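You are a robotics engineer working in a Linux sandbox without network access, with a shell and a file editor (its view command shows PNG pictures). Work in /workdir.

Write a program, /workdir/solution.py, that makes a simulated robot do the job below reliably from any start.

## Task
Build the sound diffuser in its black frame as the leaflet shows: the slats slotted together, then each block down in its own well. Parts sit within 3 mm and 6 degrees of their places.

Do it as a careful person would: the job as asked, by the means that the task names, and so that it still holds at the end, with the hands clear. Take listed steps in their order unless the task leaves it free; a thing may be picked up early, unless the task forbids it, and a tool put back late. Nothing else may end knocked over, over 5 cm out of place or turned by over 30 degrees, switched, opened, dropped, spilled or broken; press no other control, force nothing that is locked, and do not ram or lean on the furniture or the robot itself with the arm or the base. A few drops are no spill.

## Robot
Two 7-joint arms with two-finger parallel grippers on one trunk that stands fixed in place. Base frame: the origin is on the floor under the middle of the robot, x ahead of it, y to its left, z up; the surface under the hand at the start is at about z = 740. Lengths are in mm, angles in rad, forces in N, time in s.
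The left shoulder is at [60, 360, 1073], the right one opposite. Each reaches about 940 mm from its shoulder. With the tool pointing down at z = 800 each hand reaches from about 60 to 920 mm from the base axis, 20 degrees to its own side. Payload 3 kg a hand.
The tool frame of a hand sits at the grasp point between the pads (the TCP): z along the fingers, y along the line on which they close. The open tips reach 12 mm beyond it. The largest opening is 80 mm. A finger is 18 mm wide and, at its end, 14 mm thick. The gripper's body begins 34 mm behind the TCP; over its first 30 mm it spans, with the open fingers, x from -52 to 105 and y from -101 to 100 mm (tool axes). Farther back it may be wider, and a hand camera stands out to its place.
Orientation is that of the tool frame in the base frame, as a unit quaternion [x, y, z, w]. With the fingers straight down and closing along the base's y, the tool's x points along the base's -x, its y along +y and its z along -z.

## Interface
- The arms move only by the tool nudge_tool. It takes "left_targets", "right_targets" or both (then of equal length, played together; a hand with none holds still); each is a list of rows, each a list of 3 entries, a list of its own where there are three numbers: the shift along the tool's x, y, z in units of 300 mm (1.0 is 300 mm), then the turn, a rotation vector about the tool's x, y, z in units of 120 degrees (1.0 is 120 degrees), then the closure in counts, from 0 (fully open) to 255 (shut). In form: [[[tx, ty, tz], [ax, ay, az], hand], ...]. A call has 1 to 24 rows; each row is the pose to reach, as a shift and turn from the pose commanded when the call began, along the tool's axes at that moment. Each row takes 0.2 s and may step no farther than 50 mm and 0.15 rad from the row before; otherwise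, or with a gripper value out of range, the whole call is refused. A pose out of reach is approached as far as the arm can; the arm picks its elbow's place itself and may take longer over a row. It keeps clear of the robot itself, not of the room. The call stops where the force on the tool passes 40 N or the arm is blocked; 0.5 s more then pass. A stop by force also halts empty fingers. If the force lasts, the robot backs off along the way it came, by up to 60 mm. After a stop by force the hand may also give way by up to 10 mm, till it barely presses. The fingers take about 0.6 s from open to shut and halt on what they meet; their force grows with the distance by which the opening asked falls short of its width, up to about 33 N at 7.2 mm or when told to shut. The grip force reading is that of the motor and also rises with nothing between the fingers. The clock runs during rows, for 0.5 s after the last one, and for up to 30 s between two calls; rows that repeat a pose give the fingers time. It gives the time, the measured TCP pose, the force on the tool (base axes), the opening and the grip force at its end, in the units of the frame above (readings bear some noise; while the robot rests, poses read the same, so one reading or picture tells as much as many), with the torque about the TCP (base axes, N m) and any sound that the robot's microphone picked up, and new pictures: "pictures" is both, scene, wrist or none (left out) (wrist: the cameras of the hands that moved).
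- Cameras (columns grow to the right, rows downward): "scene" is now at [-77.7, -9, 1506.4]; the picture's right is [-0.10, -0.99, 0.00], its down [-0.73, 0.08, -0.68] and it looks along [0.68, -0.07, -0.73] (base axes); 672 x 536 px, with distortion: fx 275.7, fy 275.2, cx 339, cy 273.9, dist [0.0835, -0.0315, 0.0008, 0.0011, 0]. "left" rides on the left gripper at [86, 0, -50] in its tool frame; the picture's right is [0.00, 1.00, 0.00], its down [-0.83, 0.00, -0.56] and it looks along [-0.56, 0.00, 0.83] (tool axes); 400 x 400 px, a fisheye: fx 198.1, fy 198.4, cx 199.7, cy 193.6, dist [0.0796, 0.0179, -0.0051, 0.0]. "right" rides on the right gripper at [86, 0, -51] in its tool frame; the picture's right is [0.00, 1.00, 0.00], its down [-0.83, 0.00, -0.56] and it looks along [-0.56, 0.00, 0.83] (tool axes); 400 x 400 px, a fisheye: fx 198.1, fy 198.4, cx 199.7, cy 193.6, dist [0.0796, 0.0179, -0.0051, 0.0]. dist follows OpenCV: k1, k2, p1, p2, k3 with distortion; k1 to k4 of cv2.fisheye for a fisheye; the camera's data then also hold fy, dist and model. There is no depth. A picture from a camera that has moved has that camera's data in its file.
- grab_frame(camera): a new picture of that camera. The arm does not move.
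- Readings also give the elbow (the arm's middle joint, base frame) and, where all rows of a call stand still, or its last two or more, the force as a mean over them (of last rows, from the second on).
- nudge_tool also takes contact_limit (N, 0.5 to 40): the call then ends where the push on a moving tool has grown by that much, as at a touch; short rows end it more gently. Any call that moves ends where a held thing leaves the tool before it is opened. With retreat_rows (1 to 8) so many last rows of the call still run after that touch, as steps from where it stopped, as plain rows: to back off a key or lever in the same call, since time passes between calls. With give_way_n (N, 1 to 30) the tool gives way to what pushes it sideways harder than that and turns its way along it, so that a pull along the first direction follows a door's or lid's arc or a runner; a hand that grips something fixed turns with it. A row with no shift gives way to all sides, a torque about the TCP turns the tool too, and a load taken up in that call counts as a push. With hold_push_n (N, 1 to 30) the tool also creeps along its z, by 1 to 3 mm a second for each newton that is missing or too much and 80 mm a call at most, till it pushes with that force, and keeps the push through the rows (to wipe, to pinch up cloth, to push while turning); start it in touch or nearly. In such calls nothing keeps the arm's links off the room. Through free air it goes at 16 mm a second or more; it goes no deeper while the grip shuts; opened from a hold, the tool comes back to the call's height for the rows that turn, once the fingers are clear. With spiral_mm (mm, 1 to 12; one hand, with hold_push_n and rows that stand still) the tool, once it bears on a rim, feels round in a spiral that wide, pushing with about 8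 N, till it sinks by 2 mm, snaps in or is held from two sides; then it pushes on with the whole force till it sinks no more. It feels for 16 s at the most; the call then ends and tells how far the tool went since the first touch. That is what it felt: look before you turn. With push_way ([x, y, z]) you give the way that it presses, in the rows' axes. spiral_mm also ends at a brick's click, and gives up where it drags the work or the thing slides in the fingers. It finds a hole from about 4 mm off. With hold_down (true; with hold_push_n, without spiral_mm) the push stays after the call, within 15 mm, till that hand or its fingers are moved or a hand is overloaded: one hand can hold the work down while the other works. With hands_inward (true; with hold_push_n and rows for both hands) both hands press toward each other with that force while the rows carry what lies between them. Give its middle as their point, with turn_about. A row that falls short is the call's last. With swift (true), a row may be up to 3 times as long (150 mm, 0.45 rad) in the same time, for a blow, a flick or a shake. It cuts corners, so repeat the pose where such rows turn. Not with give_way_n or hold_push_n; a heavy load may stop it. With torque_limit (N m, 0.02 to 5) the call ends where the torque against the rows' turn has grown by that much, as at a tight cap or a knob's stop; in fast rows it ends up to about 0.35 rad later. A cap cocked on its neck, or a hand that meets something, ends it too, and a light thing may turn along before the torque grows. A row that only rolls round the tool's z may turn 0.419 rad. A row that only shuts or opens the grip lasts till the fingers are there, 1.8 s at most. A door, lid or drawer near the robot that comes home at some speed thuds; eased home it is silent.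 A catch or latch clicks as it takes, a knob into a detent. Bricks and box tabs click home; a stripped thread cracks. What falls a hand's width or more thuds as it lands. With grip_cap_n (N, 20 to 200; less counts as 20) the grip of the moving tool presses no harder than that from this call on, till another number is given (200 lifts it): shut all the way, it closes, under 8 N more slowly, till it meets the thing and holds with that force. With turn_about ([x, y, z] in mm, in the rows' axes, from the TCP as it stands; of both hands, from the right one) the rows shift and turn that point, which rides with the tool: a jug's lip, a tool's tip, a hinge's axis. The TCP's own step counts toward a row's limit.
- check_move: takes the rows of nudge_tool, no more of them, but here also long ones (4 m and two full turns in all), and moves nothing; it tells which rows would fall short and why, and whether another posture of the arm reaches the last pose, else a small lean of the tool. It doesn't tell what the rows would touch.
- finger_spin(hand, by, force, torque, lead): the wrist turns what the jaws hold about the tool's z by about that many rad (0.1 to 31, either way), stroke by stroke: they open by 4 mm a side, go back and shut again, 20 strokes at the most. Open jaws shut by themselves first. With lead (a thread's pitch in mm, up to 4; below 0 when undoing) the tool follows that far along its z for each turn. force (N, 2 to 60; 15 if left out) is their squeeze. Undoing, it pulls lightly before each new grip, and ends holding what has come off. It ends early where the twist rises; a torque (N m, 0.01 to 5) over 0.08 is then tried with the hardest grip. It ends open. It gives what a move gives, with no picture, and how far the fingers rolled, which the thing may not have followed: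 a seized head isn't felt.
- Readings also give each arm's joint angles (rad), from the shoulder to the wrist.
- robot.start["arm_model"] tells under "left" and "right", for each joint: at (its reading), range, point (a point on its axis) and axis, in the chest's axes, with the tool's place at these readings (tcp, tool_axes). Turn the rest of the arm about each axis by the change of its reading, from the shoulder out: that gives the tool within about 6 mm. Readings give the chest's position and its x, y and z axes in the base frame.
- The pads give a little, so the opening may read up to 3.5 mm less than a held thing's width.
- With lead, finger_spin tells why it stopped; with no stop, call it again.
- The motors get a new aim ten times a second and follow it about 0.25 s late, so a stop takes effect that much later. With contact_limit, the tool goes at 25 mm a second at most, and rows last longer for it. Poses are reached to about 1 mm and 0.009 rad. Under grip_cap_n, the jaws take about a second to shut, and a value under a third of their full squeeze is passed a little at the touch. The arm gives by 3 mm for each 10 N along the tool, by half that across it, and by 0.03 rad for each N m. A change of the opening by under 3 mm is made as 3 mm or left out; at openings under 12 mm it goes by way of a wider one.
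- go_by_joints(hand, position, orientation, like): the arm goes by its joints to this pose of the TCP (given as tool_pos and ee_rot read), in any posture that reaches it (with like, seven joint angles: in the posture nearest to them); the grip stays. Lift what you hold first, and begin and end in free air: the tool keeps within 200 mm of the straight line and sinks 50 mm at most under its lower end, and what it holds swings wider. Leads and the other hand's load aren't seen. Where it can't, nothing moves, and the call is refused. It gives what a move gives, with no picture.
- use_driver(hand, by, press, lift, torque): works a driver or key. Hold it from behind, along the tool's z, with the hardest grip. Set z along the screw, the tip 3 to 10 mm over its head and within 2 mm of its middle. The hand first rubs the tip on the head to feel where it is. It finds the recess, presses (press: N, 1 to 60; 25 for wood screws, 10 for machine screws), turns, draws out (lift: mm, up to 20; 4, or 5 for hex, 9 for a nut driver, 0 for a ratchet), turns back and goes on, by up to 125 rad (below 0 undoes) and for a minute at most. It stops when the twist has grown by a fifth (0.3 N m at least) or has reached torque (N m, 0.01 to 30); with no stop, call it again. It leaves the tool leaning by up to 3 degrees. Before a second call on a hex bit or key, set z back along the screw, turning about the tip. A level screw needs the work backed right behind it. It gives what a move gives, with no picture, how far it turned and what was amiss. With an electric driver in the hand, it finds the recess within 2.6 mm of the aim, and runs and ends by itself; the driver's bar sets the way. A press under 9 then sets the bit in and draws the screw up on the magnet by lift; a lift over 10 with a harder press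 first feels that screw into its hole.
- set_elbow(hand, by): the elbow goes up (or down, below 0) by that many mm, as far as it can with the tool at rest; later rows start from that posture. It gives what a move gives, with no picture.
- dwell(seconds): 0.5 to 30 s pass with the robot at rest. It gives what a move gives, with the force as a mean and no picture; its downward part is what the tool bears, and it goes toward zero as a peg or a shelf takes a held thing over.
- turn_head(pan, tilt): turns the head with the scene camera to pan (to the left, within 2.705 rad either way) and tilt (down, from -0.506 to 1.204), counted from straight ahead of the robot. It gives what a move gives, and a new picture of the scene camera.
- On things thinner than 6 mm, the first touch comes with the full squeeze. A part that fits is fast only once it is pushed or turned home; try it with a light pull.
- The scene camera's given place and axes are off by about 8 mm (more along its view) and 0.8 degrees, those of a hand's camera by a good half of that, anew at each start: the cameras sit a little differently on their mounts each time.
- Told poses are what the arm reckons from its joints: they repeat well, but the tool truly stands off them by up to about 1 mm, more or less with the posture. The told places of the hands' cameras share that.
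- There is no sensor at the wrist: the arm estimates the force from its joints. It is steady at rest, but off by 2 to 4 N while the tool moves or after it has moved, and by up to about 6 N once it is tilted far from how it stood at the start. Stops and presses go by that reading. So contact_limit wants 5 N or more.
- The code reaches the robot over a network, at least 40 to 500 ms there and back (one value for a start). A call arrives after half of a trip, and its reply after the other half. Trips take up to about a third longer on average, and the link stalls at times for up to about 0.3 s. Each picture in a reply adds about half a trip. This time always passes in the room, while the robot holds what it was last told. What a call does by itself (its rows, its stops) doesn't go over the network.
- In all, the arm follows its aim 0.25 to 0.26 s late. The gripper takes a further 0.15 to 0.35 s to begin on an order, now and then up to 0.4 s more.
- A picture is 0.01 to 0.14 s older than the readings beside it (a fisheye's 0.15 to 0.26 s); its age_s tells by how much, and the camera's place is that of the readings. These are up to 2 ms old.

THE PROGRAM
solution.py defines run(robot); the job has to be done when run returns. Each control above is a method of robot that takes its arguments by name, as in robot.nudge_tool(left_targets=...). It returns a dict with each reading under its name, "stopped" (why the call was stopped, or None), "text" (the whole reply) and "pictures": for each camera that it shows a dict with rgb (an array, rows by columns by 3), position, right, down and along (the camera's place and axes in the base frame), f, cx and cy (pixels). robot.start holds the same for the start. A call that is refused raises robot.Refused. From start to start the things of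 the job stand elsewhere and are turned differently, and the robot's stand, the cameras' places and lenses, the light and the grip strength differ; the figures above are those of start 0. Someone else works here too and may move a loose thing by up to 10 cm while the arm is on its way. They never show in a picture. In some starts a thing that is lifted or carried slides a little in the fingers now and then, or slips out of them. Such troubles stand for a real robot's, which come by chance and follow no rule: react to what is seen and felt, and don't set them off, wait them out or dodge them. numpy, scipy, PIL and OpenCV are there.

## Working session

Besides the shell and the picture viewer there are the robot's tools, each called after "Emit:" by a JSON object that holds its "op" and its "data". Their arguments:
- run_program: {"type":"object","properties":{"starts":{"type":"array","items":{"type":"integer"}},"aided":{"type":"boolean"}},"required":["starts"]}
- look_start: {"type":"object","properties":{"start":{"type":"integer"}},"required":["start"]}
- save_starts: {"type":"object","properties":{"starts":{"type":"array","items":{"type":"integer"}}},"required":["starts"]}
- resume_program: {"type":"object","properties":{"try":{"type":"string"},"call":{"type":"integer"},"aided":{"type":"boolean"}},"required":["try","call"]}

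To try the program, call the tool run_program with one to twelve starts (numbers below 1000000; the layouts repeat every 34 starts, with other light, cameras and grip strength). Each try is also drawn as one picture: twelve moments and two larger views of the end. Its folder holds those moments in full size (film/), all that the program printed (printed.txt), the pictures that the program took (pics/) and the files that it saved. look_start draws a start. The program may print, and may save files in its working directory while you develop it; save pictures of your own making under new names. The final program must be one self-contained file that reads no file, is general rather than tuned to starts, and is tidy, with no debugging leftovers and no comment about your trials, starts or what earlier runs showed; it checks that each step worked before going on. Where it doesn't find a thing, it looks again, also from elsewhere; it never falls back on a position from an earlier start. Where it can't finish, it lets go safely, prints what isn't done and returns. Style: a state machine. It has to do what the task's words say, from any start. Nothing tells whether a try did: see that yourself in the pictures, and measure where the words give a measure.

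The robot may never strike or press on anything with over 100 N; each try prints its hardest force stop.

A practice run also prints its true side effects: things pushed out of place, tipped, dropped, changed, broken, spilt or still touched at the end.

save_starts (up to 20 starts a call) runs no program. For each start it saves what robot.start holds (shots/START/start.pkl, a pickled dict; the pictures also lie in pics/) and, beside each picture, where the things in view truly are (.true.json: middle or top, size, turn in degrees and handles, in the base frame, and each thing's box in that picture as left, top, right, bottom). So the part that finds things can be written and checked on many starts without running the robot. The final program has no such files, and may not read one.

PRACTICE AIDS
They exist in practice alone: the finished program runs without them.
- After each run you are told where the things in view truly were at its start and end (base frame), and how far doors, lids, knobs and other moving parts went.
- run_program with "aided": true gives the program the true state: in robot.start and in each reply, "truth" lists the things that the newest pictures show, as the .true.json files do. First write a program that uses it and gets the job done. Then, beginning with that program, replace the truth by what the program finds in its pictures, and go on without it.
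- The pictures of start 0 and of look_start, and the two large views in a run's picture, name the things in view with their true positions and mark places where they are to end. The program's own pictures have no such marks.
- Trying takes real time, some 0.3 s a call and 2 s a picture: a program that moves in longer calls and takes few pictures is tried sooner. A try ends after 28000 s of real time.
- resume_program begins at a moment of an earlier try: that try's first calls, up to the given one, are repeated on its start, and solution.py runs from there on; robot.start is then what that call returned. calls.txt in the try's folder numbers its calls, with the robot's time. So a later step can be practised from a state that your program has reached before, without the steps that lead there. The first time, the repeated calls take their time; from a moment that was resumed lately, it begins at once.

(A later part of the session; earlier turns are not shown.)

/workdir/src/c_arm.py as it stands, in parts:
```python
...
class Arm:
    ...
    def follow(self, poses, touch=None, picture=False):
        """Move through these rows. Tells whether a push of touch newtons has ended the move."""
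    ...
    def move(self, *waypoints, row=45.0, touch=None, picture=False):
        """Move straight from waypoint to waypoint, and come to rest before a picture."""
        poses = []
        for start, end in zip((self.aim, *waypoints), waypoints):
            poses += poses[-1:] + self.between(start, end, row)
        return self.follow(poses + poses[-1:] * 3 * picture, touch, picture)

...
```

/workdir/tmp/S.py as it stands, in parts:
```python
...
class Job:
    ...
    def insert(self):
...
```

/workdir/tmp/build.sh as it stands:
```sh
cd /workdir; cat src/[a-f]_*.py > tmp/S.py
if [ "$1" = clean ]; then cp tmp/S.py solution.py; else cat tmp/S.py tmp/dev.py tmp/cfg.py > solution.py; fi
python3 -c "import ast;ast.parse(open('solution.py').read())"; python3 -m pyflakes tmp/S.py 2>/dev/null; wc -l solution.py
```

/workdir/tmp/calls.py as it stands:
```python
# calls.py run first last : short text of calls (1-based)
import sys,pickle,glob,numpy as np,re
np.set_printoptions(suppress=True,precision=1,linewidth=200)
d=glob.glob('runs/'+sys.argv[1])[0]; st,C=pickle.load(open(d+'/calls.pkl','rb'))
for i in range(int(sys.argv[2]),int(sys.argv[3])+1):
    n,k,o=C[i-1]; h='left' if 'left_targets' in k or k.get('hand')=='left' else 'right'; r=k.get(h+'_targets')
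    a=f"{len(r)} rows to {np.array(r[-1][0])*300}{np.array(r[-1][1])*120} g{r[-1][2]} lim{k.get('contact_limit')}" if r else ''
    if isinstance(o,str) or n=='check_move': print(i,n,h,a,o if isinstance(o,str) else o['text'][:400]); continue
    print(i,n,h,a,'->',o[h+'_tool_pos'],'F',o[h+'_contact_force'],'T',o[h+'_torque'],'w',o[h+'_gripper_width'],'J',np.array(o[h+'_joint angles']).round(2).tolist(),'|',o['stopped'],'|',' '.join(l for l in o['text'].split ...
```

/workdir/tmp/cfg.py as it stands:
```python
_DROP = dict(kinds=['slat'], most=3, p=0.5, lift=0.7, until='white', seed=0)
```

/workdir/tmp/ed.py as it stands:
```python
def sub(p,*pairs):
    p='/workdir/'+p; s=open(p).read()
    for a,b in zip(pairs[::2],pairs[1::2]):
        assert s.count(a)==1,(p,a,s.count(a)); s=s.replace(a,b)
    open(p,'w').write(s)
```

```bash
cd /workdir && cat src/d_bench.py; cat tmp/t14.py
```

```text
# ---------------------------------------------------------------------------------------------
# What is known of the table
# ---------------------------------------------------------------------------------------------

class Bench:
    """The frame with its seats, the leaflet behind it, and the parts that are still loose."""
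    FRAME_SEEN, PART_SEEN = 0.45, 0.4           # the least marks at which a fit counts
    NUDGED = (4, 4, 1, 0.003, 0.003, 0.05)      # how far a loose part may be from where it is thought

    def __init__(self):
        self.frame = self.leaflet = None
        self.seats, self.loose = make_seats(), []
        self.views, self.guesses = [], []       # of the last survey

    @property
    def seated(self):
        return [seat.part for seat in self.seats if seat.part]

    @property
    def bodies(self):
        return [body for body in (self.frame, self.leaflet) if body] + self.seated + self.loose

    @property
    def open_seats(self):
        return [seat for seat in self.seats if not seat.part]

    @property
    def missing(self):
        return Counter(seat.kind for seat in self.open_seats) - Counter(part.kind for part in self.loose)

    def ceiling(self, held=None):
        """The height above which nothing is in the way."""
        tops = [part.corners[:, 2].max() for part in self.seated + self.loose if part is not held]
        return max([TABLE + TRAY + SHAPES["brown block"].size[2]] + tops) + 20

    def set_frame(self, pose):
        self.frame = self.frame or Body("frame", pose)
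        self.frame.pose = pose
        for seat in self.seats:
            if seat.part:
                seat.part.pose = pose @ seat.pose

    def track_frame(self, views, play=3.0, reaches=(5, 3, 2)):
        """Fit the frame with all that sits in it, then with the slats alone. Gives the support."""
        def spreads(mm):
            return [mm, mm, mm / 4, 0.002, 0.002, mm / 300]

        before = level(self.frame.pose, TABLE)
        self.set_frame(before)
        found = support(adjust(views, [self.frame] + self.seated, self.bodies, spreads(play), reaches))
        if found > self.FRAME_SEEN:
            slats = [part for part in self.seated if part.is_slat]
            adjust(views, [self.frame] + slats, self.bodies, spreads(1.0), (2, 2))
        self.set_frame(self.frame.pose if found > self.FRAME_SEEN else before)
        return found

    def find_frame(self, views):
        """Seek the frame anywhere in the views. Its yellow tab tells the way round."""
        best, best_pose = self.FRAME_SEEN, self.frame and self.frame.pose
        plan = Plan(views, views[0].tool[:2, 3], 400, TABLE + RIM)
        for _, x, y, yaw in plan.rectangles("black", *SHAPES["frame"].size[1::-1], count=4):
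            ways = [shift(x, y, TABLE) @ turn(z=yaw + side * np.pi / 2) for side in (-1, 1)]
            tab = [(across, along, RIM) for across in (-78, -74, -70) for along in (-15, 0, 15)]
            self.set_frame(max(ways, key=lambda way: 0.02 * way[0, 0] + np.mean(
                [sample(view.shares["yellow"], view.project(carry(way, tab))) for view in views])))
            found = self.track_frame(views, play=20.0, reaches=(8, 5, 3, 2))
            if found > best:
                best, best_pose = found, self.frame.pose
        if best_pose is not None:
            self.set_frame(level(best_pose, TABLE))
        return best > self.FRAME_SEEN

    def locate_frame(self, views):
        """Find the frame where it was, or else anywhere."""
        views = nearest(views, self.frame)
        return self.track_frame(views) > self.FRAME_SEEN or self.find_frame(views)

    def calibrate(self, views):
        """Find how the views' camera sits on its mount, from what it shows of the frame."""
        camera, roughly, results = views[0].camera, level(self.frame.pose, TABLE), []
        outline = Body("outline", roughly)

        def place(x):
            camera.mount = mount @ step(x[:6])
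            outline.pose = pose @ step([*x[6:8], 0, 0, 0, x[8]])
            self.set_frame(outline.pose)

        for offset in itertools.product((0, 5, -5), (0, 5, -5), (0, 10, -10, 20, -20)):
            mount, pose = shift(*offset), roughly
            # The bare outline comes first, as its edges cannot be mixed up, and the small tilt last.
            for body, across, tilt, reaches in ((outline, 0.3, 1e-4, (24, 16, 10)), (outline, 1, 5e-4, (8, 5, 4)),
                                                (self.frame, 3, 0.007, (3, 3, 2, 2))):
                spreads = [across, across, 7, tilt, tilt, tilt, 15, 15, 0.03]
                found = support(fit(views, [body], [], place, spreads, reaches))
                mount, pose = camera.mount, self.frame.pose
            results.append((found, mount, pose))
            if found > 0.84:
                break
        found, mount, pose = max(results, key=lambda result: result[0])
        place(np.zeros(9))
        return found > 0.72

    def find_leaflet(self, views):
        """The leaflet leans back behind the frame. Its foot is where the table turns white."""
        x, y = np.meshgrid(np.arange(110.0, 420, 3), np.arange(-330.0, 331, 6), indexing="ij")
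        points = carry(self.frame.pose, np.stack([x, y, np.zeros_like(x)], -1))
        white = np.mean([sample(view.shares["white"], view.project(points)) for view in views], 0) > 0.4
        rows = np.flatnonzero(white.sum(1) > 25)
        if len(rows):
            middle = y[0, white[rows[0]:rows[0] + 6].any(0)]
            foot = shift(x[rows[0], 0], (middle.min() + middle.max()) / 2)
            self.leaflet = Body("leaflet", self.frame.pose @ foot @ turn(y=28 * DEGREE))

    # -- parts --

    def examine(self, views, part, spreads, reaches=(5, 3, 2)):
        """Fit a part to the views that show it best. Gives a mark of how well they bear it out."""
        views = nearest(views, part)
        matches = adjust(views, [part], self.bodies, spreads, reaches)
        edges = min(support(matches), crosswise_support(matches) if part.is_slat else 1)
        return edges * min(coverage(views, part, self.bodies)[0] / 0.6, 1)

    def has_gone(self, views, part):
        """Do the views plainly show something else where the part was?"""
        coloured, seen = coverage(views, part, self.bodies)
        return seen > 0.3 and coloured < 0.25

    def seat_error(self, seat, part):
        """How far the part's farthest corner is from its place."""
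        corners = carry(self.frame.pose @ seat.pose, part.shape.corners)
        return min(np.linalg.norm(carry(pose, part.shape.corners) - corners, axis=1).max()
                   for pose in part.equal_poses())

    def find_grip(self, views, part, grip):
        """How the held part lies in the fingers: it may have slid down or swung between them."""
        tool, best = views[0].tool, (0.35, grip)
        for slide, swing in ((0, 0), (6, 0), (0, 0.15), (0, -0.15), (6, 0.3), (6, -0.3)):
            part.pose = shift(z=-slide) @ tool @ turn(y=swing) @ inverse(grip)
            spreads = [3, 1, 3, 0.005, 0.04, 0.005]
            found = support(adjust(views, [part], self.bodies, spreads, (10, 6, 3, 2, 2), tool))
            if found > best[0]:
                best = found + 0.03, inverse(part.pose) @ tool
            if found > 0.65:
                break
        part.pose = tool @ inverse(best[1])
        return best[1]

    def sits(self, seat, part):
        """A well leaves no room for more than a fit's own error: a part that has caught stands far higher."""
        return part.kind == seat.kind and self.seat_error(seat, part) < 6

    def confirm(self, views, seat):
        """Do the views show the seat's part in its place? If not, the seat counts as open again."""
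        part, mark = seat.part, self.examine(views, seat.part, [1, 1, 2, 0.01, 0.01, 0.01])
        if mark > 0.3 and self.sits(seat, part):
            self.occupy(seat, part)
        else:
            seat.part = None
        return seat.part is not None

    def occupy(self, seat, part):
        seat.part, part.pose = part, self.frame.pose @ seat.pose
        self.loose = [other for other in self.loose if other is not part]

    def _guesses(self, kind, anyhow):
        """Where parts of this kind may be: upright on the table, or anyhow and on anything."""
        middle, guesses = self.frame.pose[:2, 3], []
        places = [(middle + (-20, side * 300), 400, (0, TRAY)) for side in (-1, 1)]
        if anyhow:
            places += [(middle + (0, side * 300), 250, floors) for side in (-1, 1) for floors in ((10,), (RIM,))]
            places += [(middle, 220, floors) for floors in ((FLOOR,), (RIM,), (46,), (63,), (83,), (103,))]
        for (centre, radius, floors), rest in itertools.product(places, [UPRIGHT] + [lying(kind)] * anyhow):
            length, width, height = extent(kind, rest)
            plan = Plan(self.views, centre, radius, TABLE + np.mean(floors) + height)
            found = plan.rectangles(SHAPES[kind].colour, length, width, self.missing[kind] + 3)
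            flips = (0, np.pi) if kind.endswith("slat") and rest is not UPRIGHT else (0,)   # the slots' side
            guesses += [Body(kind, shift(x, y, TABLE + floor + height / 2) @ turn(z=yaw) @ rest @ turn(x=flip))
                        for _, x, y, yaw in found for floor in floors for flip in flips]
        if anyhow:
            guesses += [Body(kind, self.frame.pose @ seat.pose) for seat in self.open_seats if seat.kind == kind]
        return guesses

    def _settle(self, part, may_lean):
        """Fit a guess as level, and as leaning if that is plainly better. Gives its mark."""
        views, guess = self.views, part.pose
        self.examine(views, part, [5, 5, 0.1, 0.001, 0.001, 0.1], (5, 3))
        mark = self.examine(views, part, [2, 2, 1, 0.002, 0.002, 0.02], (2, 2))
        if may_lean and mark < 0.75:
            as_level, part.pose = part.pose, guess
            leaning = self.examine(views, part, [6, 6, 6, 0.15, 0.15, 0.1], (7, 5, 3, 2, 2)) - 0.05
            part.pose, mark = (part.pose, leaning) if leaning > mark else (as_level, mark)
        return mark

    def _is_new(self, part):
        """Is such a part missing, is there room for it, and is it more than a known one at another depth?"""
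        view = nearest(self.views, part)[0]
        known = [view.project(other.pose[:3, 3]) for other in self.seated + self.loose if other.kind == part.kind]
        return (self.missing[part.kind] > 0
                and gaps(part.solids, np.concatenate([other.solids for other in self.bodies])).min() > -3
                and all(np.linalg.norm(pixel - view.project(part.pose[:3, 3])) > 7 for pixel in known))

    def _accept(self, guesses, least, may_lean):
        """Take over the guesses whose mark is high enough, the best first. Gives the others."""
        marks = {part: self._settle(part, may_lean) for part in guesses if self.missing[part.kind]}
        ranked = sorted(marks, key=marks.get, reverse=True)
        for part in ranked:
            if marks[part] > least and self._is_new(part):
                self.loose.append(part)
        for seat, part in itertools.product(self.open_seats, self.loose):
            if self.sits(seat, part):
                self.occupy(seat, part)
        return [part for part in ranked if marks[part] > 0.3 and self._is_new(part)]

    def find_parts(self, anyhow):
        """Keep the parts that are still there, and seek the others, tall ones first as they hide others.

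        Only parts that plainly stand upright are taken over. The rest remain guesses.
        """
        self.loose = [part for part in self.loose if self.examine(self.views, part, self.NUDGED) > 0.55]
        kinds = sorted(self.missing, key=lambda kind: (-SHAPES[kind].size[2], -SHAPES[kind].size[0]))
        guesses = {kind: self._guesses(kind, anyhow) for kind in kinds}
        for least, kind in itertools.product([1] if anyhow else [0.75, 0.68, 0.62], kinds):
            guesses[kind] = self._accept(guesses[kind], least, anyhow)
        self.guesses = [part for kind in kinds for part in guesses[kind]]

    def judge_guess(self):
        """Decide on the first guess and its rivals at the same spot, now that there are close views."""
        rivals = [part for part in self.guesses if part.kind == self.guesses[0].kind
                  and np.linalg.norm((part.pose - self.guesses[0].pose)[:2, 3]) < 25]
        self._accept(rivals, 0.58, may_lean=True)
        self.guesses = [part for part in self.guesses if part not in rivals and self._is_new(part)]

    def free_spots(self, part, rest):
        """Poses on the bare table, in front of the frame, with room for the part and a hand."""
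        length, _, height = extent(part.kind, rest)
        plan = Plan(self.views, self.frame.pose[:2, 3] - (200, 0), 620, TABLE)
        bare = cv2.blur(plan.share("wood"), (int(90 / plan.CELL), int((length + 60) / plan.CELL)))
        others = np.concatenate([body.solids for body in self.bodies if body is not part])
        spots = []
        for row, column in itertools.product(range(0, len(bare), 25), repeat=2):
            x, y = plan.middle + (np.array([row, column]) - plan.half) * plan.CELL
            if bare[row, column] > 0.85 and 370 < x < self.frame.pose[0, 3] + 100:
                pose = shift(x, y, TABLE + height / 2) @ rest
                room = gaps(solids(pose, part.shape.hull), others).min()
                if room > 40:
                    spots.append((min(room, 130) - 0.1 * distance(pose, part.pose)
                                  - 0.1 * distance(pose, self.frame.pose), pose))
        return [pose for _, pose in sorted(spots, key=lambda spot: -spot[0])]


# re-plan offline from the last snapshot of a run
import sys; sys.path.insert(0,'/workdir/tmp')
from dbg import *
import S
run=glob.glob('runs/'+sys.argv[1])[0]; call=int(sys.argv[2])
sn=[s for s in snaps(run) if s['what'] in('parts','judge') and s['call']<=call][-1]; b,V,_=restore(S,run,sn); b.views=V
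if sn['what']=='judge': b.guesses=[S.Body(k,p) for k,p in sn['extra']]; b.judge_guess()
else: b.find_parts(True)
class Rob: Refused=KeyError
r=Rob(); r.start=pickle.load(open(run+'/calls.pkl','rb'))[0]
arms=[S.Arm(r,'left'),S.Arm(r,'right')]; P=S.Planner(b,arms,lambda m:True); t=time.time()
print([(p.kind,show(p.pose)) for p in b.loose if p.kind==b.open_seats[0].kind])
m=P.next_move(); print(time.time()-t, m and (m.arm.name,m.part.kind,show(m.take),show(m.goal),m.cost,m.opening,m.slant,m.onward is not None))
```

```bash
cd /workdir && cat src/b_vision.py
```

```text
# ---------------------------------------------------------------------------------------------
# Pictures
# ---------------------------------------------------------------------------------------------

# Colours relative to the table top: log(red / green) and log(blue / green) with their spreads,
# and the range of the log brightness.
COLOURS = {"wood": (0.01, -0.03, 0.04, 0.06, -1.3, 0.6),
           "white": (-0.075, 0.10, 0.025, 0.04, -0.75, 0.6),
           "grey": (-0.13, 0.25, 0.035, 0.05, -0.4, 0.7),
           "black": (-0.13, 0.26, 0.04, 0.06, -2.8, -0.65),
           "orange": (0.44, -0.39, 0.09, 0.12, -1.6, 0.2),
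           "green": (-0.52, -0.07, 0.14, 0.11, -2.0, -0.2),
           "brown": (0.16, 0.02, 0.06, 0.07, -2.0, -0.5),
           "yellow": (0.10, -0.85, 0.08, 0.25, -1.0, 0.3)}
# What a colour may pass for on a side face, which is lit by its surroundings.
SHADED = {"white": (("wood", 0.7),), "wood": (("brown", 0.4),)}
TABLE_RGB = np.array([170.0, 148.0, 113.0], np.float32)
NOISE_FLOOR = 10.0


def log_colour(rgb):
    logs = np.log(np.maximum(rgb, 0) + NOISE_FLOOR)
    return np.stack([logs[..., 0] - logs[..., 1], logs[..., 2] - logs[..., 1], logs.mean(-1)], -1)


def colour_shares(rgb):
    """For each colour, the probability that a pixel has it."""
    u, v, light = np.moveaxis(log_colour(cv2.GaussianBlur(rgb, (0, 0), 0.7)) - log_colour(TABLE_RGB), -1, 0)
    odds = {}
    for name, (u0, v0, du, dv, darkest, brightest) in COLOURS.items():
        beyond = (light - np.clip(light, darkest, brightest)) / 0.08
        odds[name] = (1 + (((u - u0) / du) ** 2 + ((v - v0) / dv) ** 2 + beyond ** 2) / 8) ** -5
    total = sum(odds.values()) + 1e-4
    return {name: (value / total).astype(np.float32) for name, value in odds.items()}


def sample(image, pixels):
    """The image's values at pixels (... x 2), and 0 beyond its border."""
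    flat = pixels.reshape(-1, 2).astype(np.float32)
    padded = np.resize(flat, (len(flat) // 1024 + 1, 1024, 2))
    values = cv2.remap(image, padded, None, cv2.INTER_LINEAR).reshape(-1, *image.shape[2:])
    return values[:len(flat)].reshape(pixels.shape[:-1] + image.shape[2:])


class Camera:
    """A hand's camera. Its mount leads from its told pose to its true one."""

    def __init__(self):
        self.mount, self.table_colours = np.eye(4), []

    def balanced(self, rgb, clear):
        """The picture, scaled so that the table top has its standard colour."""
        pixels = cv2.blur(rgb, (3, 3))[::3, ::3][clear[::3, ::3] > 0]
        tints, lit = log_colour(pixels)[:, :2], pixels.mean(1) > 60
        table = np.median(self.table_colours, 0) if self.table_colours else TABLE_RGB
        for spread in (0.05, 0.04) if self.table_colours else (0.12, 0.09, 0.07, 0.05, 0.04, 0.04):
            weights = lit * np.exp(-0.5 * (((tints - log_colour(table)[:2]) / [0.6 * spread, spread]) ** 2).sum(1))
            table = (weights @ pixels + table) / (weights.sum() + 1)
        self.table_colours.append(table * TABLE_RGB.mean() / table.mean())
        gain = TABLE_RGB / np.median(self.table_colours, 0) * TABLE_RGB.mean() / table.mean()
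        return rgb * gain.astype(np.float32)


class View:
    """A fisheye picture of a hand's camera, taken with the tool at rest."""

    def __init__(self, picture, camera, tool, opening):
        self.camera, self.tool = camera, tool
        self.told = shift(*picture["position"])
        self.told[:3, :3] = Rotation.from_matrix(
            np.array([picture["right"], picture["down"], picture["along"]]).T).as_matrix()
        self.focal = np.array([picture["f"], picture["fy"]])
        self.centre = np.array([picture["cx"], picture["cy"]])
        self.lens = np.array(picture["dist"], float)
        self.clear = self._clear_pixels(picture["rgb"], opening)
        self.rgb = camera.balanced(picture["rgb"].astype(np.float32), self.clear)
        self.shares = colour_shares(self.rgb)

    @property
    def pose(self):
        return self.told @ self.camera.mount

    def project(self, points):
        local = carry(inverse(self.pose), points)
        radius = np.hypot(local[..., 0], local[..., 1]) + 1e-9
        theta = np.minimum(np.arctan2(radius, local[..., 2]), 1.5)
        bent = theta * (1 + theta ** 2 * np.polyval(self.lens[::-1], theta ** 2))
        return local[..., :2] * (bent / radius)[..., None] * self.focal + self.centre

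    def _clear_pixels(self, rgb, opening):
        """1 where the picture shows neither the hand itself nor the rim of the lens."""
        height, width = rgb.shape[:2]
        grid = np.stack(np.meshgrid(np.arange(1.5, width, 4), np.arange(1.5, height, 4)), -1)
        bent = (grid - self.centre) / self.focal
        thetas = np.linspace(0, 1.5, 100)
        theta = np.interp(np.linalg.norm(bent, axis=-1),
                          thetas * (1 + thetas ** 2 * np.polyval(self.lens[::-1], thetas ** 2)), thetas)
        rays = np.dstack([unit(bent) * np.sin(theta)[..., None], np.cos(theta)]).reshape(-1, 3)
        in_tool = inverse(self.tool) @ self.pose
        covered = crosses(in_tool[:3, 3], carry(in_tool, 300 * rays), hand_boxes(opening)[:9], margin=1.0)
        clear = cv2.resize((~covered).reshape(grid.shape[:2]).astype(np.uint8), (width, height),
                           interpolation=cv2.INTER_NEAREST)
        columns, rows = np.meshgrid(np.arange(width), np.arange(height))
        clear &= np.hypot(columns - self.centre[0], rows - self.centre[1]) < 0.59 * width
        return cv2.erode(clear, np.ones((5, 5), np.uint8), borderValue=0).astype(np.float32)

    def sees(self, body, points, others):
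        """Which of these points of the body are in plain sight?"""
        seen = sample(self.clear, self.project(points)) > 0.5
        for other in [body] + [o for o in others if o is not body]:
            if seen.any():
                back = inverse(other.pose)
                boxes = other.shape.boxes if other is body or other.kind == "frame" else other.shape.hull
                margin = -0.1 if other is body else -0.6 if other.kind == "frame" or other.is_slat else 1.0
                seen[seen] = ~crosses(carry(back, self.pose[:3, 3]), carry(back, points[seen]), boxes, margin)
        return seen


# ---------------------------------------------------------------------------------------------
# Fitting models to pictures
# ---------------------------------------------------------------------------------------------

class Matches:
    """The edge samples of a body that a view shows, each with the picture's best edge near it."""

    def __init__(self, view, body, others, reach):
        self.view, self.body = view, body
        point = carry(body.pose, body.shape.edges[0])
        tangent, first, second, over_first, over_second = body.shape.edges[1:] @ body.pose[:3, :3].T
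        to_eye = view.pose[:3, 3] - point
        faces_eye = np.array([(to_eye * first).sum(1) > 0, (to_eye * second).sum(1) > 0])
        pixel = view.project(point)
        along = view.project(point + 0.5 * tangent) - pixel
        across = unit(along)[:, ::-1] * [1, -1]
        across *= np.sign(((view.project(point + first + second) - pixel) * across).sum(1))[:, None]
        face_widths = [np.abs(((view.project(point + over) - pixel) * across).sum(1))
                       for over in (over_first, over_second)]
        crease = faces_eye.all(0)
        keep = faces_eye.any(0) & ~(crease & (np.minimum(*face_widths) < 3.0))
        keep &= np.abs((unit(to_eye) * tangent).sum(1)) < 0.97
        keep[keep] = view.sees(body, point[keep], others)

        self.points, self.across, self.crease = body.shape.edges[0][keep], across[keep], crease[keep]
        self.crosswise = body.shape.edges[1][keep, 0] == 0
        # Edges seen end-on have little say, and so have light sides, which fade into their shadow.
        faded = (np.maximum(first, second)[keep, 2] < 0.5) & (body.shape.colour in SHADED)
        self.votes = np.linalg.norm(np.cross(unit(to_eye), tangent), axis=1)[keep] * np.where(faded, 0.4, 1)
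        self.scale = view.focal[0] / np.linalg.norm(to_eye[keep], axis=1)            # pixels per mm
        self.offsets, self.strengths = self._search(pixel[keep], unit(along[keep]), reach)
        self.targets = pixel[keep] + self.across * self.offsets[:, None]
        self.weights = np.clip(self.strengths / 0.45, 0, 1) ** 2 * np.clip(self.scale, 0.4, 1.5)

    def _search(self, pixel, along, reach):
        """Offset and strength of the best edge across each sample. It has the body's colour inside."""
        offsets = np.arange(-reach - 2.5, reach + 2.6, 0.5)
        line = pixel[:, None] + self.across[:, None] * offsets[None, :, None]
        band = line[None] + along[None, :, None] * np.arange(-1.0, 1.1)[:, None, None, None]
        rgb = sample(self.view.rgb, band).mean(0)
        colour = self.body.shape.colour
        own = sum(weight * sample(self.view.shares[name], band).mean(0)
                  for name, weight in ((colour, 1), *SHADED.get(colour, ())))
        clear = sample(self.view.clear, line)[:, 4:-4]
        rise = np.linalg.norm(rgb[:, 6:-2] - rgb[:, 2:-6], axis=2)
        contrast = rise / (np.linalg.norm(rgb[:, 4:-4], axis=2) + 40)
        inside, outside = own[:, :-8], own[:, 8:]
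        fitting = np.where(self.crease[:, None], np.minimum(inside, outside),
                           inside * (1 + 0.6 * np.maximum(inside - outside, 0)))
        strength = (np.sqrt(contrast) * (0.15 + fitting) * clear)[:, 1:-1]
        before, at, after = rise[:, :-2], rise[:, 1:-1], rise[:, 2:]
        strength *= (at >= before) & (at > after)
        offsets = offsets[5:-5]
        best = np.arange(len(pixel)), (strength * np.exp(-(offsets / reach) ** 2)).argmax(1)
        refined = (before - after)[best] / np.minimum(2 * (before - 2 * at + after)[best], -1e-6)
        return offsets[best[1]] + 0.5 * np.clip(refined, -0.5, 0.5), strength[best]

    def errors(self):
        pixel = self.view.project(carry(self.body.pose, self.points))
        return ((pixel - self.targets) * self.across).sum(1)

    def agreeing(self):
        """Which samples have a real edge where the model says? The table's grain is none for a slat."""
        faintest = 0.32 if self.body.is_slat else 0.2
        return (self.strengths > faintest) & (np.abs(self.errors()) < np.maximum(1.0, 0.6 * self.scale))


def fit(views, bodies, others, place, spreads, reaches):
    """Move things by place(x) until the bodies' edges lie on those of the views.

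    spreads are the standard deviations of x beforehand, and reaches the distances in pixels within
    which edges are sought, round by round. Gives the last matches.
    """
    spreads = np.asarray(spreads, float)
    x = np.zeros(len(spreads))                      # in units of the spreads
    for reach in reaches:
        place(x * spreads)
        matches = [Matches(view, body, others, reach) for view in views for body in bodies]
        weights = np.concatenate([m.weights for m in matches])

        def errors(at):
            place(at * spreads)
            return np.concatenate([m.errors() for m in matches])

        error = errors(x)
        slopes = np.array([(errors(x + 0.01 * e) - error) / 0.01 for e in np.eye(len(x))]).T
        change = np.zeros(len(x))
        for tolerance in np.geomspace(reach, max(reach / 5, 0.5), 6):
            trust = weights / (1 + ((error + slopes @ change) / tolerance) ** 2) ** 2
            known = slopes.T @ (slopes * trust[:, None]) + np.eye(len(x))
            change = -np.linalg.solve(known, slopes.T @ (trust * error) + x)
        x += change
    place(x * spreads)
    return matches


def support(matches):
    """The share of the edge samples that the pictures bear out."""
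    votes, agreeing = np.hstack([(m.votes, m.agreeing()) for m in matches])
    return votes @ agreeing / (votes.sum() + 5)


def crosswise_support(matches):
    """The same for ends and slots, which tell a slat from any other long edge."""
    votes, agreeing = np.hstack([(m.votes * m.crosswise, m.agreeing()) for m in matches])
    return (votes @ agreeing + 6) / (votes.sum() + 6)


def adjust(views, bodies, others, spreads, reaches, axes=None):
    """Fit bodies that move as one, along and about the given axes. Gives the matches."""
    axes = shift(*bodies[0].pose[:3, 3]) if axes is None else axes
    in_axes = [inverse(axes) @ body.pose for body in bodies]

    def place(x):
        moved = axes @ step(x)
        for body, pose in zip(bodies, in_axes):
            body.pose = moved @ pose

    return fit(views, bodies, others, place, spreads, reaches)


def nearest(views, body):
    """Up to three views that show the body best."""
    nearness = [sample(view.clear, view.project(body.corners)).mean() / distance(body.pose, view.pose)
                for view in views]
    return [views[i] for i in np.argsort(nearness)[::-1][:3] if nearness[i] >= 0.55 * max(nearness)]


def coverage(views, body, others):
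    """The share of the body's visible faces that shows its colour, and the share that is visible."""
    point, normal = carry(body.pose, body.shape.faces[0]), body.shape.faces[1] @ body.pose[:3, :3].T
    coloured = seen = facing = 1e-9
    for view in views:
        weights = np.maximum((unit(view.pose[:3, 3] - point) * normal).sum(1) - 0.15, 0)
        if body.shape.colour in SHADED:
            weights *= np.maximum(normal[:, 2], 0.05)
        facing += weights.sum()
        weights *= view.sees(body, point, others)
        seen += weights.sum()
        coloured += weights @ sample(view.shares[body.shape.colour], view.project(point))
    return coloured / seen, seen / facing


# ---------------------------------------------------------------------------------------------
# Finding things anywhere
# ---------------------------------------------------------------------------------------------

class Plan:
    """What the views show on a level plane, as square maps with x down the rows and y across."""
    CELL = 1.6

    def __init__(self, views, middle, radius, height):
        self.views, self.middle = views, np.asarray(middle, float)
        self.half = int(radius / self.CELL)
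        ticks = np.arange(-self.half, self.half + 1) * self.CELL
        x, y = np.meshgrid(self.middle[0] + ticks, self.middle[1] + ticks, indexing="ij")
        points = np.stack([x, y, np.full_like(x, height)], -1)
        self.pixels = [view.project(points) for view in views]
        self.weights = []
        for view, pixels in zip(views, self.pixels):
            steepness = np.maximum(unit(view.pose[:3, 3] - points)[..., 2], 0)
            self.weights.append(sample(view.clear, pixels) * steepness.astype(np.float32) ** 4)
        self.total = sum(self.weights) + 0.005

    def _mean(self, maps):
        return sum(m * w for m, w in zip(maps, self.weights)) / self.total

    def share(self, colour):
        return self._mean(sample(v.shares[colour], p) for v, p in zip(self.views, self.pixels))

    def edges(self):
        """The edges' strength (0 to 1) times cosine and sine of twice their normal's angle."""
        cosines, sines = [], []
        for view, pixels in zip(self.views, self.pixels):
            image = cv2.GaussianBlur(log_colour(sample(view.rgb, pixels)), (0, 0), 0.7)
            dx, dy = np.gradient(image, self.CELL, axis=(0, 1))
            strength = (dx * dx + dy * dy).sum(2) + 0.02 ** 2
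            cosines.append((dx * dx - dy * dy).sum(2) / strength)
            sines.append((2 * dx * dy).sum(2) / strength)
        return self._mean(cosines), self._mean(sines)

    def rectangles(self, colour, length, width, count):
        """The best rectangles of this size and colour, as score, x, y and yaw."""
        own, (cosine, sine) = self.share(colour), self.edges()
        rows, columns = max(round(length / self.CELL), 1), max(round(width / self.CELL), 1)
        period = np.pi / 2 if length == width else np.pi
        found = []
        for yaw in np.linspace(0, period, int(period * length / 5), endpoint=False):
            matrix = cv2.getRotationMatrix2D((self.half, self.half), np.degrees(yaw), 1)

            def turned(image):
                return cv2.warpAffine(image.astype(np.float32), matrix, image.shape,
                                      flags=cv2.INTER_LINEAR | cv2.WARP_INVERSE_MAP)

            def weaker(image, dx, dy):
                return np.minimum(*[cv2.warpAffine(image, np.float32([[1, 0, s * dy], [0, 1, s * dx]]), image.shape)
                                    for s in (-0.5 / self.CELL, 0.5 / self.CELL)])

            edge = turned(cosine * np.cos(2 * yaw) + sine * np.sin(2 * yaw))
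            ends = weaker(cv2.blur(edge, (columns | 1, 1)), length, 0)
            sides = weaker(cv2.blur(-edge, (1, rows | 1)), 0, width)
            end_share = max(width / (length + width), 0.15)
            score = (np.maximum(end_share * ends + (1 - end_share) * sides, 0)
                     * cv2.blur(turned(own), (max(columns - 2, 1) | 1, (rows - 2) | 1)))
            for row, column in np.argwhere((score == cv2.dilate(score, np.ones((7, 7)))) & (score > 0.12)):
                offset = turn(z=yaw)[:2, :2] @ [row - self.half, column - self.half] * self.CELL
                found.append((float(score[row, column]), *(self.middle + offset), yaw))
        best = []
        for one in sorted(found, reverse=True):
            spots = [turn(z=-yaw)[:2, :2] @ [one[1] - x, one[2] - y] for _, x, y, yaw in best]
            if all(abs(a) > 0.4 * length or abs(b) > max(0.4 * width, 6) for a, b in spots):
                best.append(one)
                if len(best) == count:
                    break
        return best
```

```bash
cd /workdir && python3 - <<'E'
import sys; sys.path.insert(0,'tmp')
from ed import sub
sub('src/c_arm.py','return self.follow(poses + poses[-1:] * 3 * picture, touch, picture)','return self.follow(poses + poses[-1:] * (3 if picture else 0), touch, picture)')
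E
sh tmp/build.sh; ls runs; python3 tmp/brief.py runs/014_start57; python3 tmp/brief.py runs/014_start61; python3 tmp/brief.py runs/014_start35; ls runs/014_start57 runs/014_start57/film
```

```text
1757 solution.py
002_start1
004_start0
005_start0
006_start0
007_start0
008_start0
009_start0
010_start2
010_start27
010_start7
011_start10
011_start2
011_start3
011_start4
011_start5
011_start7
012_start20
012_start3
012_start4
012_start8
013_start34
013_start36
013_start41
013_start54
014_start35
014_start41
014_start47
014_start54
014_start57
014_start61
runs/014_start57
 f.85 f.31 SURVEY f.72 miss{}
#19 L aside brn l-20 y0: e.93 g.72 e.92
#32 L long slat r 1 l-0 y180: e.92 
   #37 !!! TROUBLE the part has slipped from the fingers SURVEY f.7 miss{long slat: 1} J0.82+long slat [798.7 307.2 751.2][-62.8 0. 89.8] 0.82 
   #52 !!! TROUBLE no way is seen to place a long slat SURVEY f.73 miss{} 
   #59 !!! TROUBLE no way is seen to place a long slat
runs/014_start61
 f.63 f.29 SURVEY f.77 miss{long slat: 1, short slat: 2} J0.72+long slat [820.8 155.4 757.5][-0. 0. 90.] 0.72 J0.9+short slat [676.9 155.3 756.6][-0. -0. 90.] 0.90 J0.79+short slat [640.9 155.2 756.8][ 0. -0. 90.] 0.79
#25 L aside brn l-25 y0: e.93 g.91 e.92
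#37 L long slat r 1 l-20 y180 o45: e.81 DROP [785.4, 201.2, 832.1] 
   #42 !!! TROUBLE the part has slipped from the fingers SURVEY f.76 miss{long slat: 1} J0.9+long slat [770.9 153.5 754.8][-90. 0. 91.8] 0.90
#58 L long slat r 1 l-20 y180 o45: e.79 
   #60 !!! TROUBLE the fingers have missed the long slat w13.9 SURVEY f.76 miss{short slat: 1} J0.9- J0.89+short slat [713.5 155.2 757.3][-0. -0. 90.] 0.89
#79 L long slat r 1 l-20 y180 o45: e.81 
   #81 !!! TROUBLE the fingers have missed the long slat w13.9 SURVEY f.76 miss{}
#95 L long slat r 1 l-20 y180 o45: e.81 DROP [821.6, 200.5, 831.3] 
   #101 !!! TROUBLE the part has slipped from the fingers SURVEY f.76 miss{long slat: 1, short slat: 1} J0.86+long slat [821.4 155.6 756.4][-0. -0. 90.1] 0.86 J0.82+short slat [772.5 116.7 753.1][-90. -0. 92.] 0.83
#118 L long slat r 1 l-20 y180 o45: e.88 DROP [821.7, 199.7, 831.1] 
   #123 !!! TROUBLE the part has slipped from the fingers SURVEY f.76 miss{long slat: 1, short slat: 1} J0.87+long slat [815.3 155.1 754.9][-90. -0. 89.8] 0.87 J0.88+short slat [713.6 155.3 757.2][-0. -0. 89.9] 0.89 
   #140 !!! TROUBLE no way is seen to place a long slat
runs/014_start35
 f.92 f.4 f.38 SURVEY f.81 miss{}
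#20 L aside brn l-0 y0: e.93 g.88 e.93
#32 L long slat r 1 l-0 y180: e.92 DROP [684.6, 156.1, 829.3] 
   #37 !!! TROUBLE the part has slipped from the fingers SURVEY f.77 miss{long slat: 1} J0.85+long slat [684.6 156.7 758. ][-0. 0. 89.9] 0.85
#53 L long slat r 1 l-0 y180: e.92 DROP [684.1, 157.1, 828.9] 
   #58 !!! TROUBLE the part has slipped from the fingers SURVEY f.79 miss{long slat: 1} J0.89+long slat [684. 157.1 757.4][ 0. 0.1 89.9] 0.89
#74 L long slat r 1 l-0 y180: e.92 DROP [632.7, -139.5, 892.0] 
   #79 !!! TROUBLE the part has slipped from the fingers SURVEY f.89 miss{long slat: 1} J0.87+long slat [642. -83. 781.6][ 0.3 -5.5 90. ] 0.88
#97 R long slat r 1 l5 y0 o90: e.88 g.62 f.84 g.68 f.82
runs/014_start57:
calls.pkl
calls.txt
film
film.png
log.txt
pics
printed.txt
snaps.pkl
solution.py

runs/014_start57/film:
00_0s.png
01_15s.png
02_38s.png
03_50s.png
04_61s.png
05_87s.png
06_109s.png
07_123s.png
08_140s.png
09_156s.png
10_245s.png
11_284s.png
```

```bash
cd /workdir && cat runs/014_start57/log.txt | sed -n 1,200p | cut -c1-200 | tail -80; ls runs/014_start57/pics; tail -30 runs/014_start57/printed.txt | cut -c1-250
```

```text
   width 38.1
#24 t89 CARRY
   grip 0.72 part moved in tool [0.8 1.1 2. ][ 0.3 -1.2 -0.1]
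#26 t95 SET_DOWN
   touch 8 free short of end [-0.1 -0.1 -0.5] F [0.0, -0.5, -2.9] T [-0.15, 0.01, 0.04]
   touch 6 free short of end [ 0.6  0.2 -0.1] F [-0.2, -0.5, -4.0] T [0.03, -0.16, -0.03]
#30 t106 RELEASE
#32 t109 CHECK
   examine brown block 0.92 moved [-1.  -0.2 -2.2][-0.  -0.1 -0.2]
#32 t109 PLAN
== left long slat, row 1 from [784.2 306.7 757.2][ 0.  0. 90.] to [732.3   9.8 771.4][ 0.  -0.1 89.9] grip [0. 0. 9.][  0.  -0. 180.] cost 0.5 open 25 slant 0
#33 t109 APPROACH
   examine long slat 0.92 moved [ 0.2  0.4 -0.3][ 0.   0.  -0.2]
#34 t114 GRASP
   touch 8 free short of end [ 0.6 -0.   0.1] F [0.8, -1.0, -1.7] T [-0.03, 0.15, 0.06]
   width 4.8
#37 t123 CARRY
!!! TROUBLE the part has slipped from the fingers
#38 t125 RECOVER
#40 t128 SURVEY
   frame 0.7 [709.5  11.  739.8][-0.  -0.  -0.1]
   parts 
      brown block [887.2 226.1 795. ][-0.  -0.1  0.4] 0.88 
      brown block [487.9 110.2 791. ][-0.1 -0.1  0.6] 0.70 
      brown block [888.2 386.6 793.6][ 0.  -0.   0.4] 0.78 
      green block [ 794.6 -185.4  784.8][ 0.  -0.   0.4] 0.85 
      orange block [ 724.8 -255.6  775.8][ 0.  -0.  -0.2] 0.85 
      orange block [ 724.4 -185.9  776.4][ 0.  -0.   0.2] 0.78 
      white block [ 655.  -325.7  765.3][-0.  -0.  -0.3] 0.88 
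      white block [ 724.7 -325.6  765.7][ 0.  -0.  -0.3] 0.87 
      white block [ 544.6 -233.8  761.4][-0. -0.  4.] 0.85 
      white block [ 576.5 -154.3  761.9][-0.   0.  29.7] 0.81 
      long slat [819.9 306.7 757.5][-0.  0. 90.] 0.76 
      short slat [747.9 306.9 758.1][ 0.   0.  89.9] 0.90 
      short slat [712.  306.8 757.9][ 0.   0.  89.9] 0.93 
      short slat [676.4 306.9 758.3][ 0.   0.  89.9] 0.79 
      short slat [640.2 307.1 757.6][ 0.  -0.  89.9] 0.86 
      green block [ 866.1 -326.1  783.4][-0.  -0.  -0.6] 0.89 
      green block [ 865.5 -255.6  783.7][ 0.  -0.   0.9] 0.85 
      orange block [ 795.3 -255.6  774.2][ 0. -0. -0.] 0.83 
      orange block [ 795.2 -325.5  775.4][ 0.  -0.1 -0.1] 0.80 
      missing {'long slat': 1}
   cpu 39
#49 t156 LOOK_CLOSER
   guess long slat [798.7 307.2 751.4][-62.8   0.   89.8] 0.8 of 17
   judged 0.82 ['long slat [798.7 307.2 751.2][-62.8   0.   89.8] 0.82'] missing {}
#52 t198 LOOK_CLOSER
#52 t198 PLAN
!!! TROUBLE no way is seen to place a long slat
   cpu 55
#52 t198 RECOVER
#52 t198 SURVEY
   frame 0.73 [710.4  11.3 739.5][ 0.   0.  -0.1]
   parts 
      brown block [887.4 225.9 794.3][-0.1 -0.1 -1.2] 0.87 
      brown block [487.9 109.7 790.4][-0.1 -0.1  0.8] 0.86 
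      brown block [888.4 386.2 793.8][ 0.  -0.1 -0. ] 0.86 
      green block [ 795.2 -184.9  784.4][ 0.  -0.1 -0.1] 0.88 
      orange block [ 725.  -255.3  775.6][ 0.  -0.  -0.2] 0.87 
      orange block [ 724.4 -185.6  776.2][ 0.  -0.   0.4] 0.79 
      white block [ 655.1 -325.6  765.2][-0.  -0.  -0.6] 0.90 
      white block [ 725.1 -325.5  765.2][ 0.  -0.  -0.3] 0.87 
      white block [ 544.7 -233.6  761.3][-0. -0.  4.] 0.84 
      white block [ 576.6 -154.1  761.8][-0.   0.  30.3] 0.82 
      long slat [820.2 306.2 757.1][-0.1  0.  89.9] 0.76 
      short slat [748.  306.1 757.4][ 0.1 -0.  90. ] 0.91 
      short slat [712.  306.3 756.7][ 0.   0.  90.1] 0.83 
      short slat [676.3 306.3 757. ][ 0.  0. 90.] 0.76 
      short slat [640.3 306.5 756.4][ 0.   0.  90.1] 0.79 
      green block [ 866.5 -325.6  783.4][-0.  -0.  -0.9] 0.88 
      green block [ 865.8 -255.2  783.8][ 0.  -0.   0.3] 0.87 
      orange block [ 795.6 -255.5  774.3][ 0.  -0.1 -0.3] 0.82 
      orange block [ 795.7 -325.2  775.1][ 0.  -0.1 -0.3] 0.80 
      long slat [799.  306.8 750.9][-62.8   0.   89.9] 0.90 
      missing {}
#59 t250 LOOK_CLOSER
#59 t250 PLAN
!!! TROUBLE no way is seen to place a long slat
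   cpu 47
#59 t250 FINISH
000_left.json
000_left.png
000_right.json
000_right.png
000_scene.json
000_scene.png
003_left.json
003_left.png
005_left.json
005_left.png
006_left.json
006_left.png
008_left.json
008_left.png
009_left.json
009_left.png
012_right.json
012_right.png
014_right.json
014_right.png
015_right.json
015_right.png
017_right.json
017_right.png
019_right.json
019_right.png
020_right.json
020_right.png
022_right.json
022_right.png
025_left.json
025_left.png
026_left.json
026_left.png
028_left.json
028_left.png
031_left.json
031_left.png
037_left.json
037_left.png
045_left.json
045_left.png
048_left.json
048_left.png
057_left.json
057_left.png
059_left.json
059_left.png
060_left.json
060_left.png
062_left.json
062_left.png
063_left.json
063_left.png
066_right.json
066_right.png
067_right.json
067_right.png
068_right.json
068_right.png
072_left.json
072_left.png
073_left.json
073_left.png
074_left.json
074_left.png
076_left.json
076_left.png
077_left.json
077_left.png
079_right.json
079_right.png
081_right.json
081_right.png
082_right.json
082_right.png
Trouble: the part has slipped from the fingers.
Trouble: no way is seen to place a long slat.
Trouble: no way is seen to place a long slat.
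Not done: long slat, row 1; long slat, row 2; short slat, column 1; short slat, column 2; short slat, column 3; short slat, column 4; white block, row 1, column 2; white block, row 2, column 5; white block, row 3, column 1; white block, row 3, column
```

```bash
cd /workdir && rm -f tmp/t.png && python3 - <<'E'
import cv2, numpy as np
fs=['runs/014_start57/pics/037_left.png','runs/014_start57/pics/045_left.png','runs/014_start57/pics/048_left.png']
ims=[cv2.resize(cv2.imread(f),(640,640),interpolation=cv2.INTER_CUBIC) for f in fs]
cv2.imwrite('tmp/t.png',np.hstack(ims))
E
cat shots/23/pics/000_left.true.json 2>/dev/null | head -c 1500; ls shots/23 shots/23/pics
```

```text
{"time_s": 0.0, "things": [{"name": "long slat", "centre": [784.0, 305.0, 758.0], "size": [231.0, 5.0, 28.0], "yaw": -90.0, "tilt": 0, "foot_top_z": [744.0, 772.0], "box": [156, 203, 266, 214]}, {"name": "long slat", "centre": [820.0, 305.0, 758.0], "size": [231.0, 5.0, 28.0], "yaw": -90.0, "tilt": 0, "foot_top_z": [744.0, 772.0], "box": [157, 216, 263, 227]}, {"name": "short slat", "centre": [640.0, 305.0, 758.0], "size": [141.0, 5.0, 28.0], "yaw": -90.0, "tilt": 0, "foot_top_z": [744.0, 772.0], "box": [172, 138, 257, 147]}, {"name": "short slat", "centre": [676.0, 305.0, 758.0], "size": [141.0, 5.0, 28.0], "yaw": -90.0, "tilt": 0, "foot_top_z": [744.0, 772.0], "box": [173, 157, 254, 166]}, {"name": "short slat", "centre": [712.0, 305.0, 758.0], "size": [141.0, 5.0, 28.0], "yaw": -90.0, "tilt": 0, "foot_top_z": [744.0, 772.0], "box": [174, 173, 251, 184]}, {"name": "short slat", "centre": [748.0, 305.0, 758.0], "size": [141.0, 5.0, 28.0], "yaw": -90.0, "tilt": 0, "foot_top_z": [744.0, 772.0], "box": [176, 189, 248, 200]}, {"name": "white wooden block", "centre": [655.0, -325.0, 766.0], "size": [38.0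, 38.0, 45.0], "yaw": -90.0, "tilt": 0, "foot_top_z": [744.0, 789.0], "box": [-46, 153, -19, 176]}, {"name": "white wooden block", "centre": [577.0, -153.0, 762.0], "size": [38.0, 38.0, 45.0], "yaw": 120.0, "tilt": 0, "foot_top_z": [740.0, 785.0], "box": [-23, 109, 13, 144]}, {"name": "white wooden block", "centre": [545.0, -233.0, 762.0], "size": [38.0, 38.0, 45.0], "yaw": -86.0,shots/23:
pics
start.pkl

shots/23/pics:
000_left.json
000_left.png
000_left.true.json
000_right.json
000_right.png
000_right.true.json
000_scene.json
000_scene.png
000_scene.true.json
```

View /workdir/tmp/t.png

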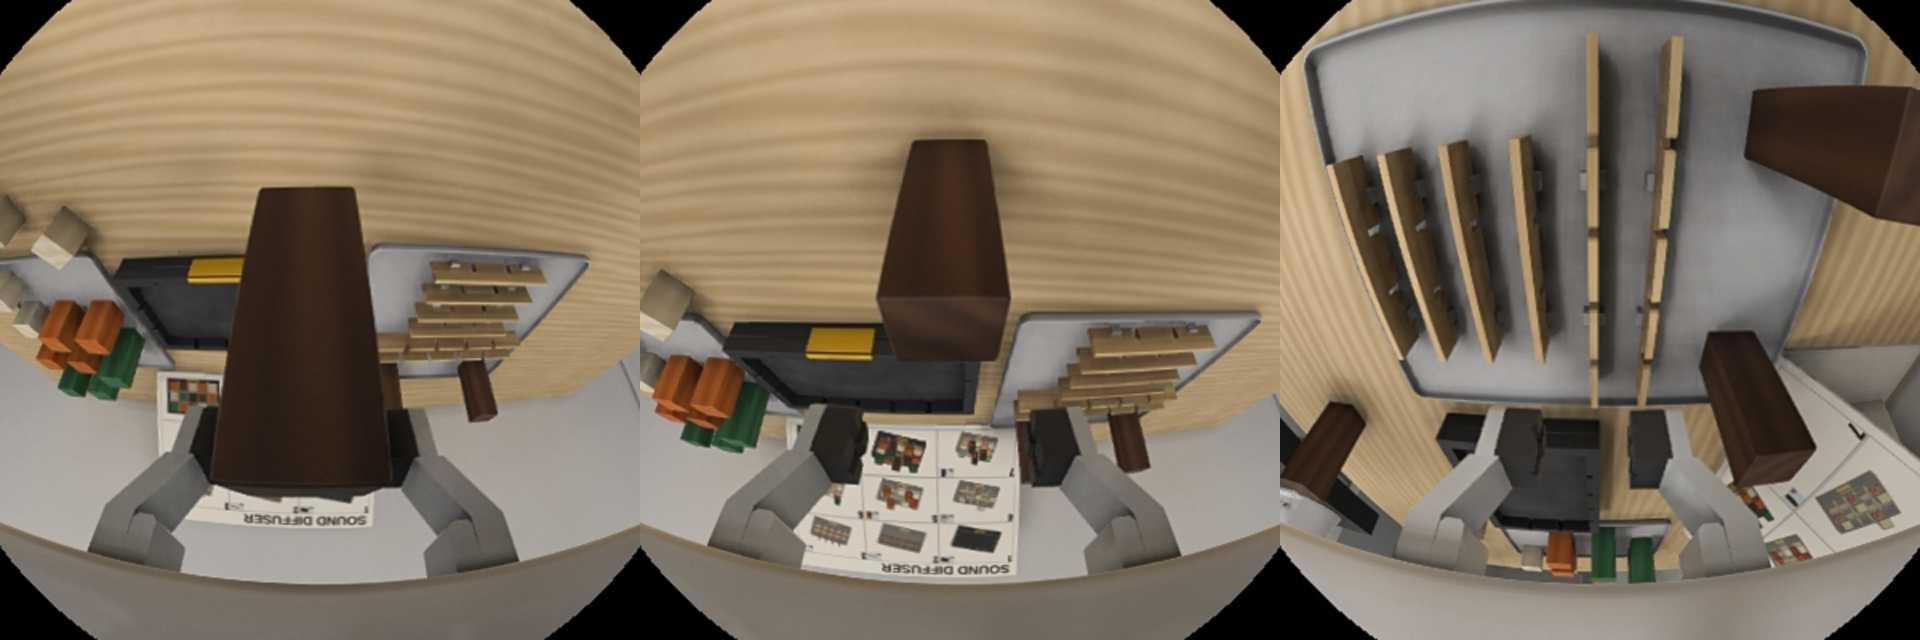

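```bash
cd /workdir && rm -f tmp/t.png && python3 - <<'E'
import cv2, numpy as np
fs=['runs/014_start57/pics/057_left.png','runs/014_start57/pics/059_left.png','runs/014_start57/pics/072_left.png']
ims=[cv2.resize(cv2.imread(f)[0:260,70:330],(650,650),interpolation=cv2.INTER_CUBIC) for f in fs]
cv2.imwrite('tmp/t.png',np.hstack(ims))
E
grep -n "left the tool" -B3 runs/014_start57/calls.txt | cut -c1-250; python3 tmp/calls.py runs/014_start57 35 40 | cut -c1-400
```

```text
Traceback (most recent call last):
  File "/workdir/tmp/calls.py", line 4, in <module>
    d=glob.glob('runs/'+sys.argv[1])[0]; st,C=pickle.load(open(d+'/calls.pkl','rb'))
      ~~~~~~~~~~~~~~~~~~~~~~~~~~~~~~^^^
IndexError: list index out of range
```

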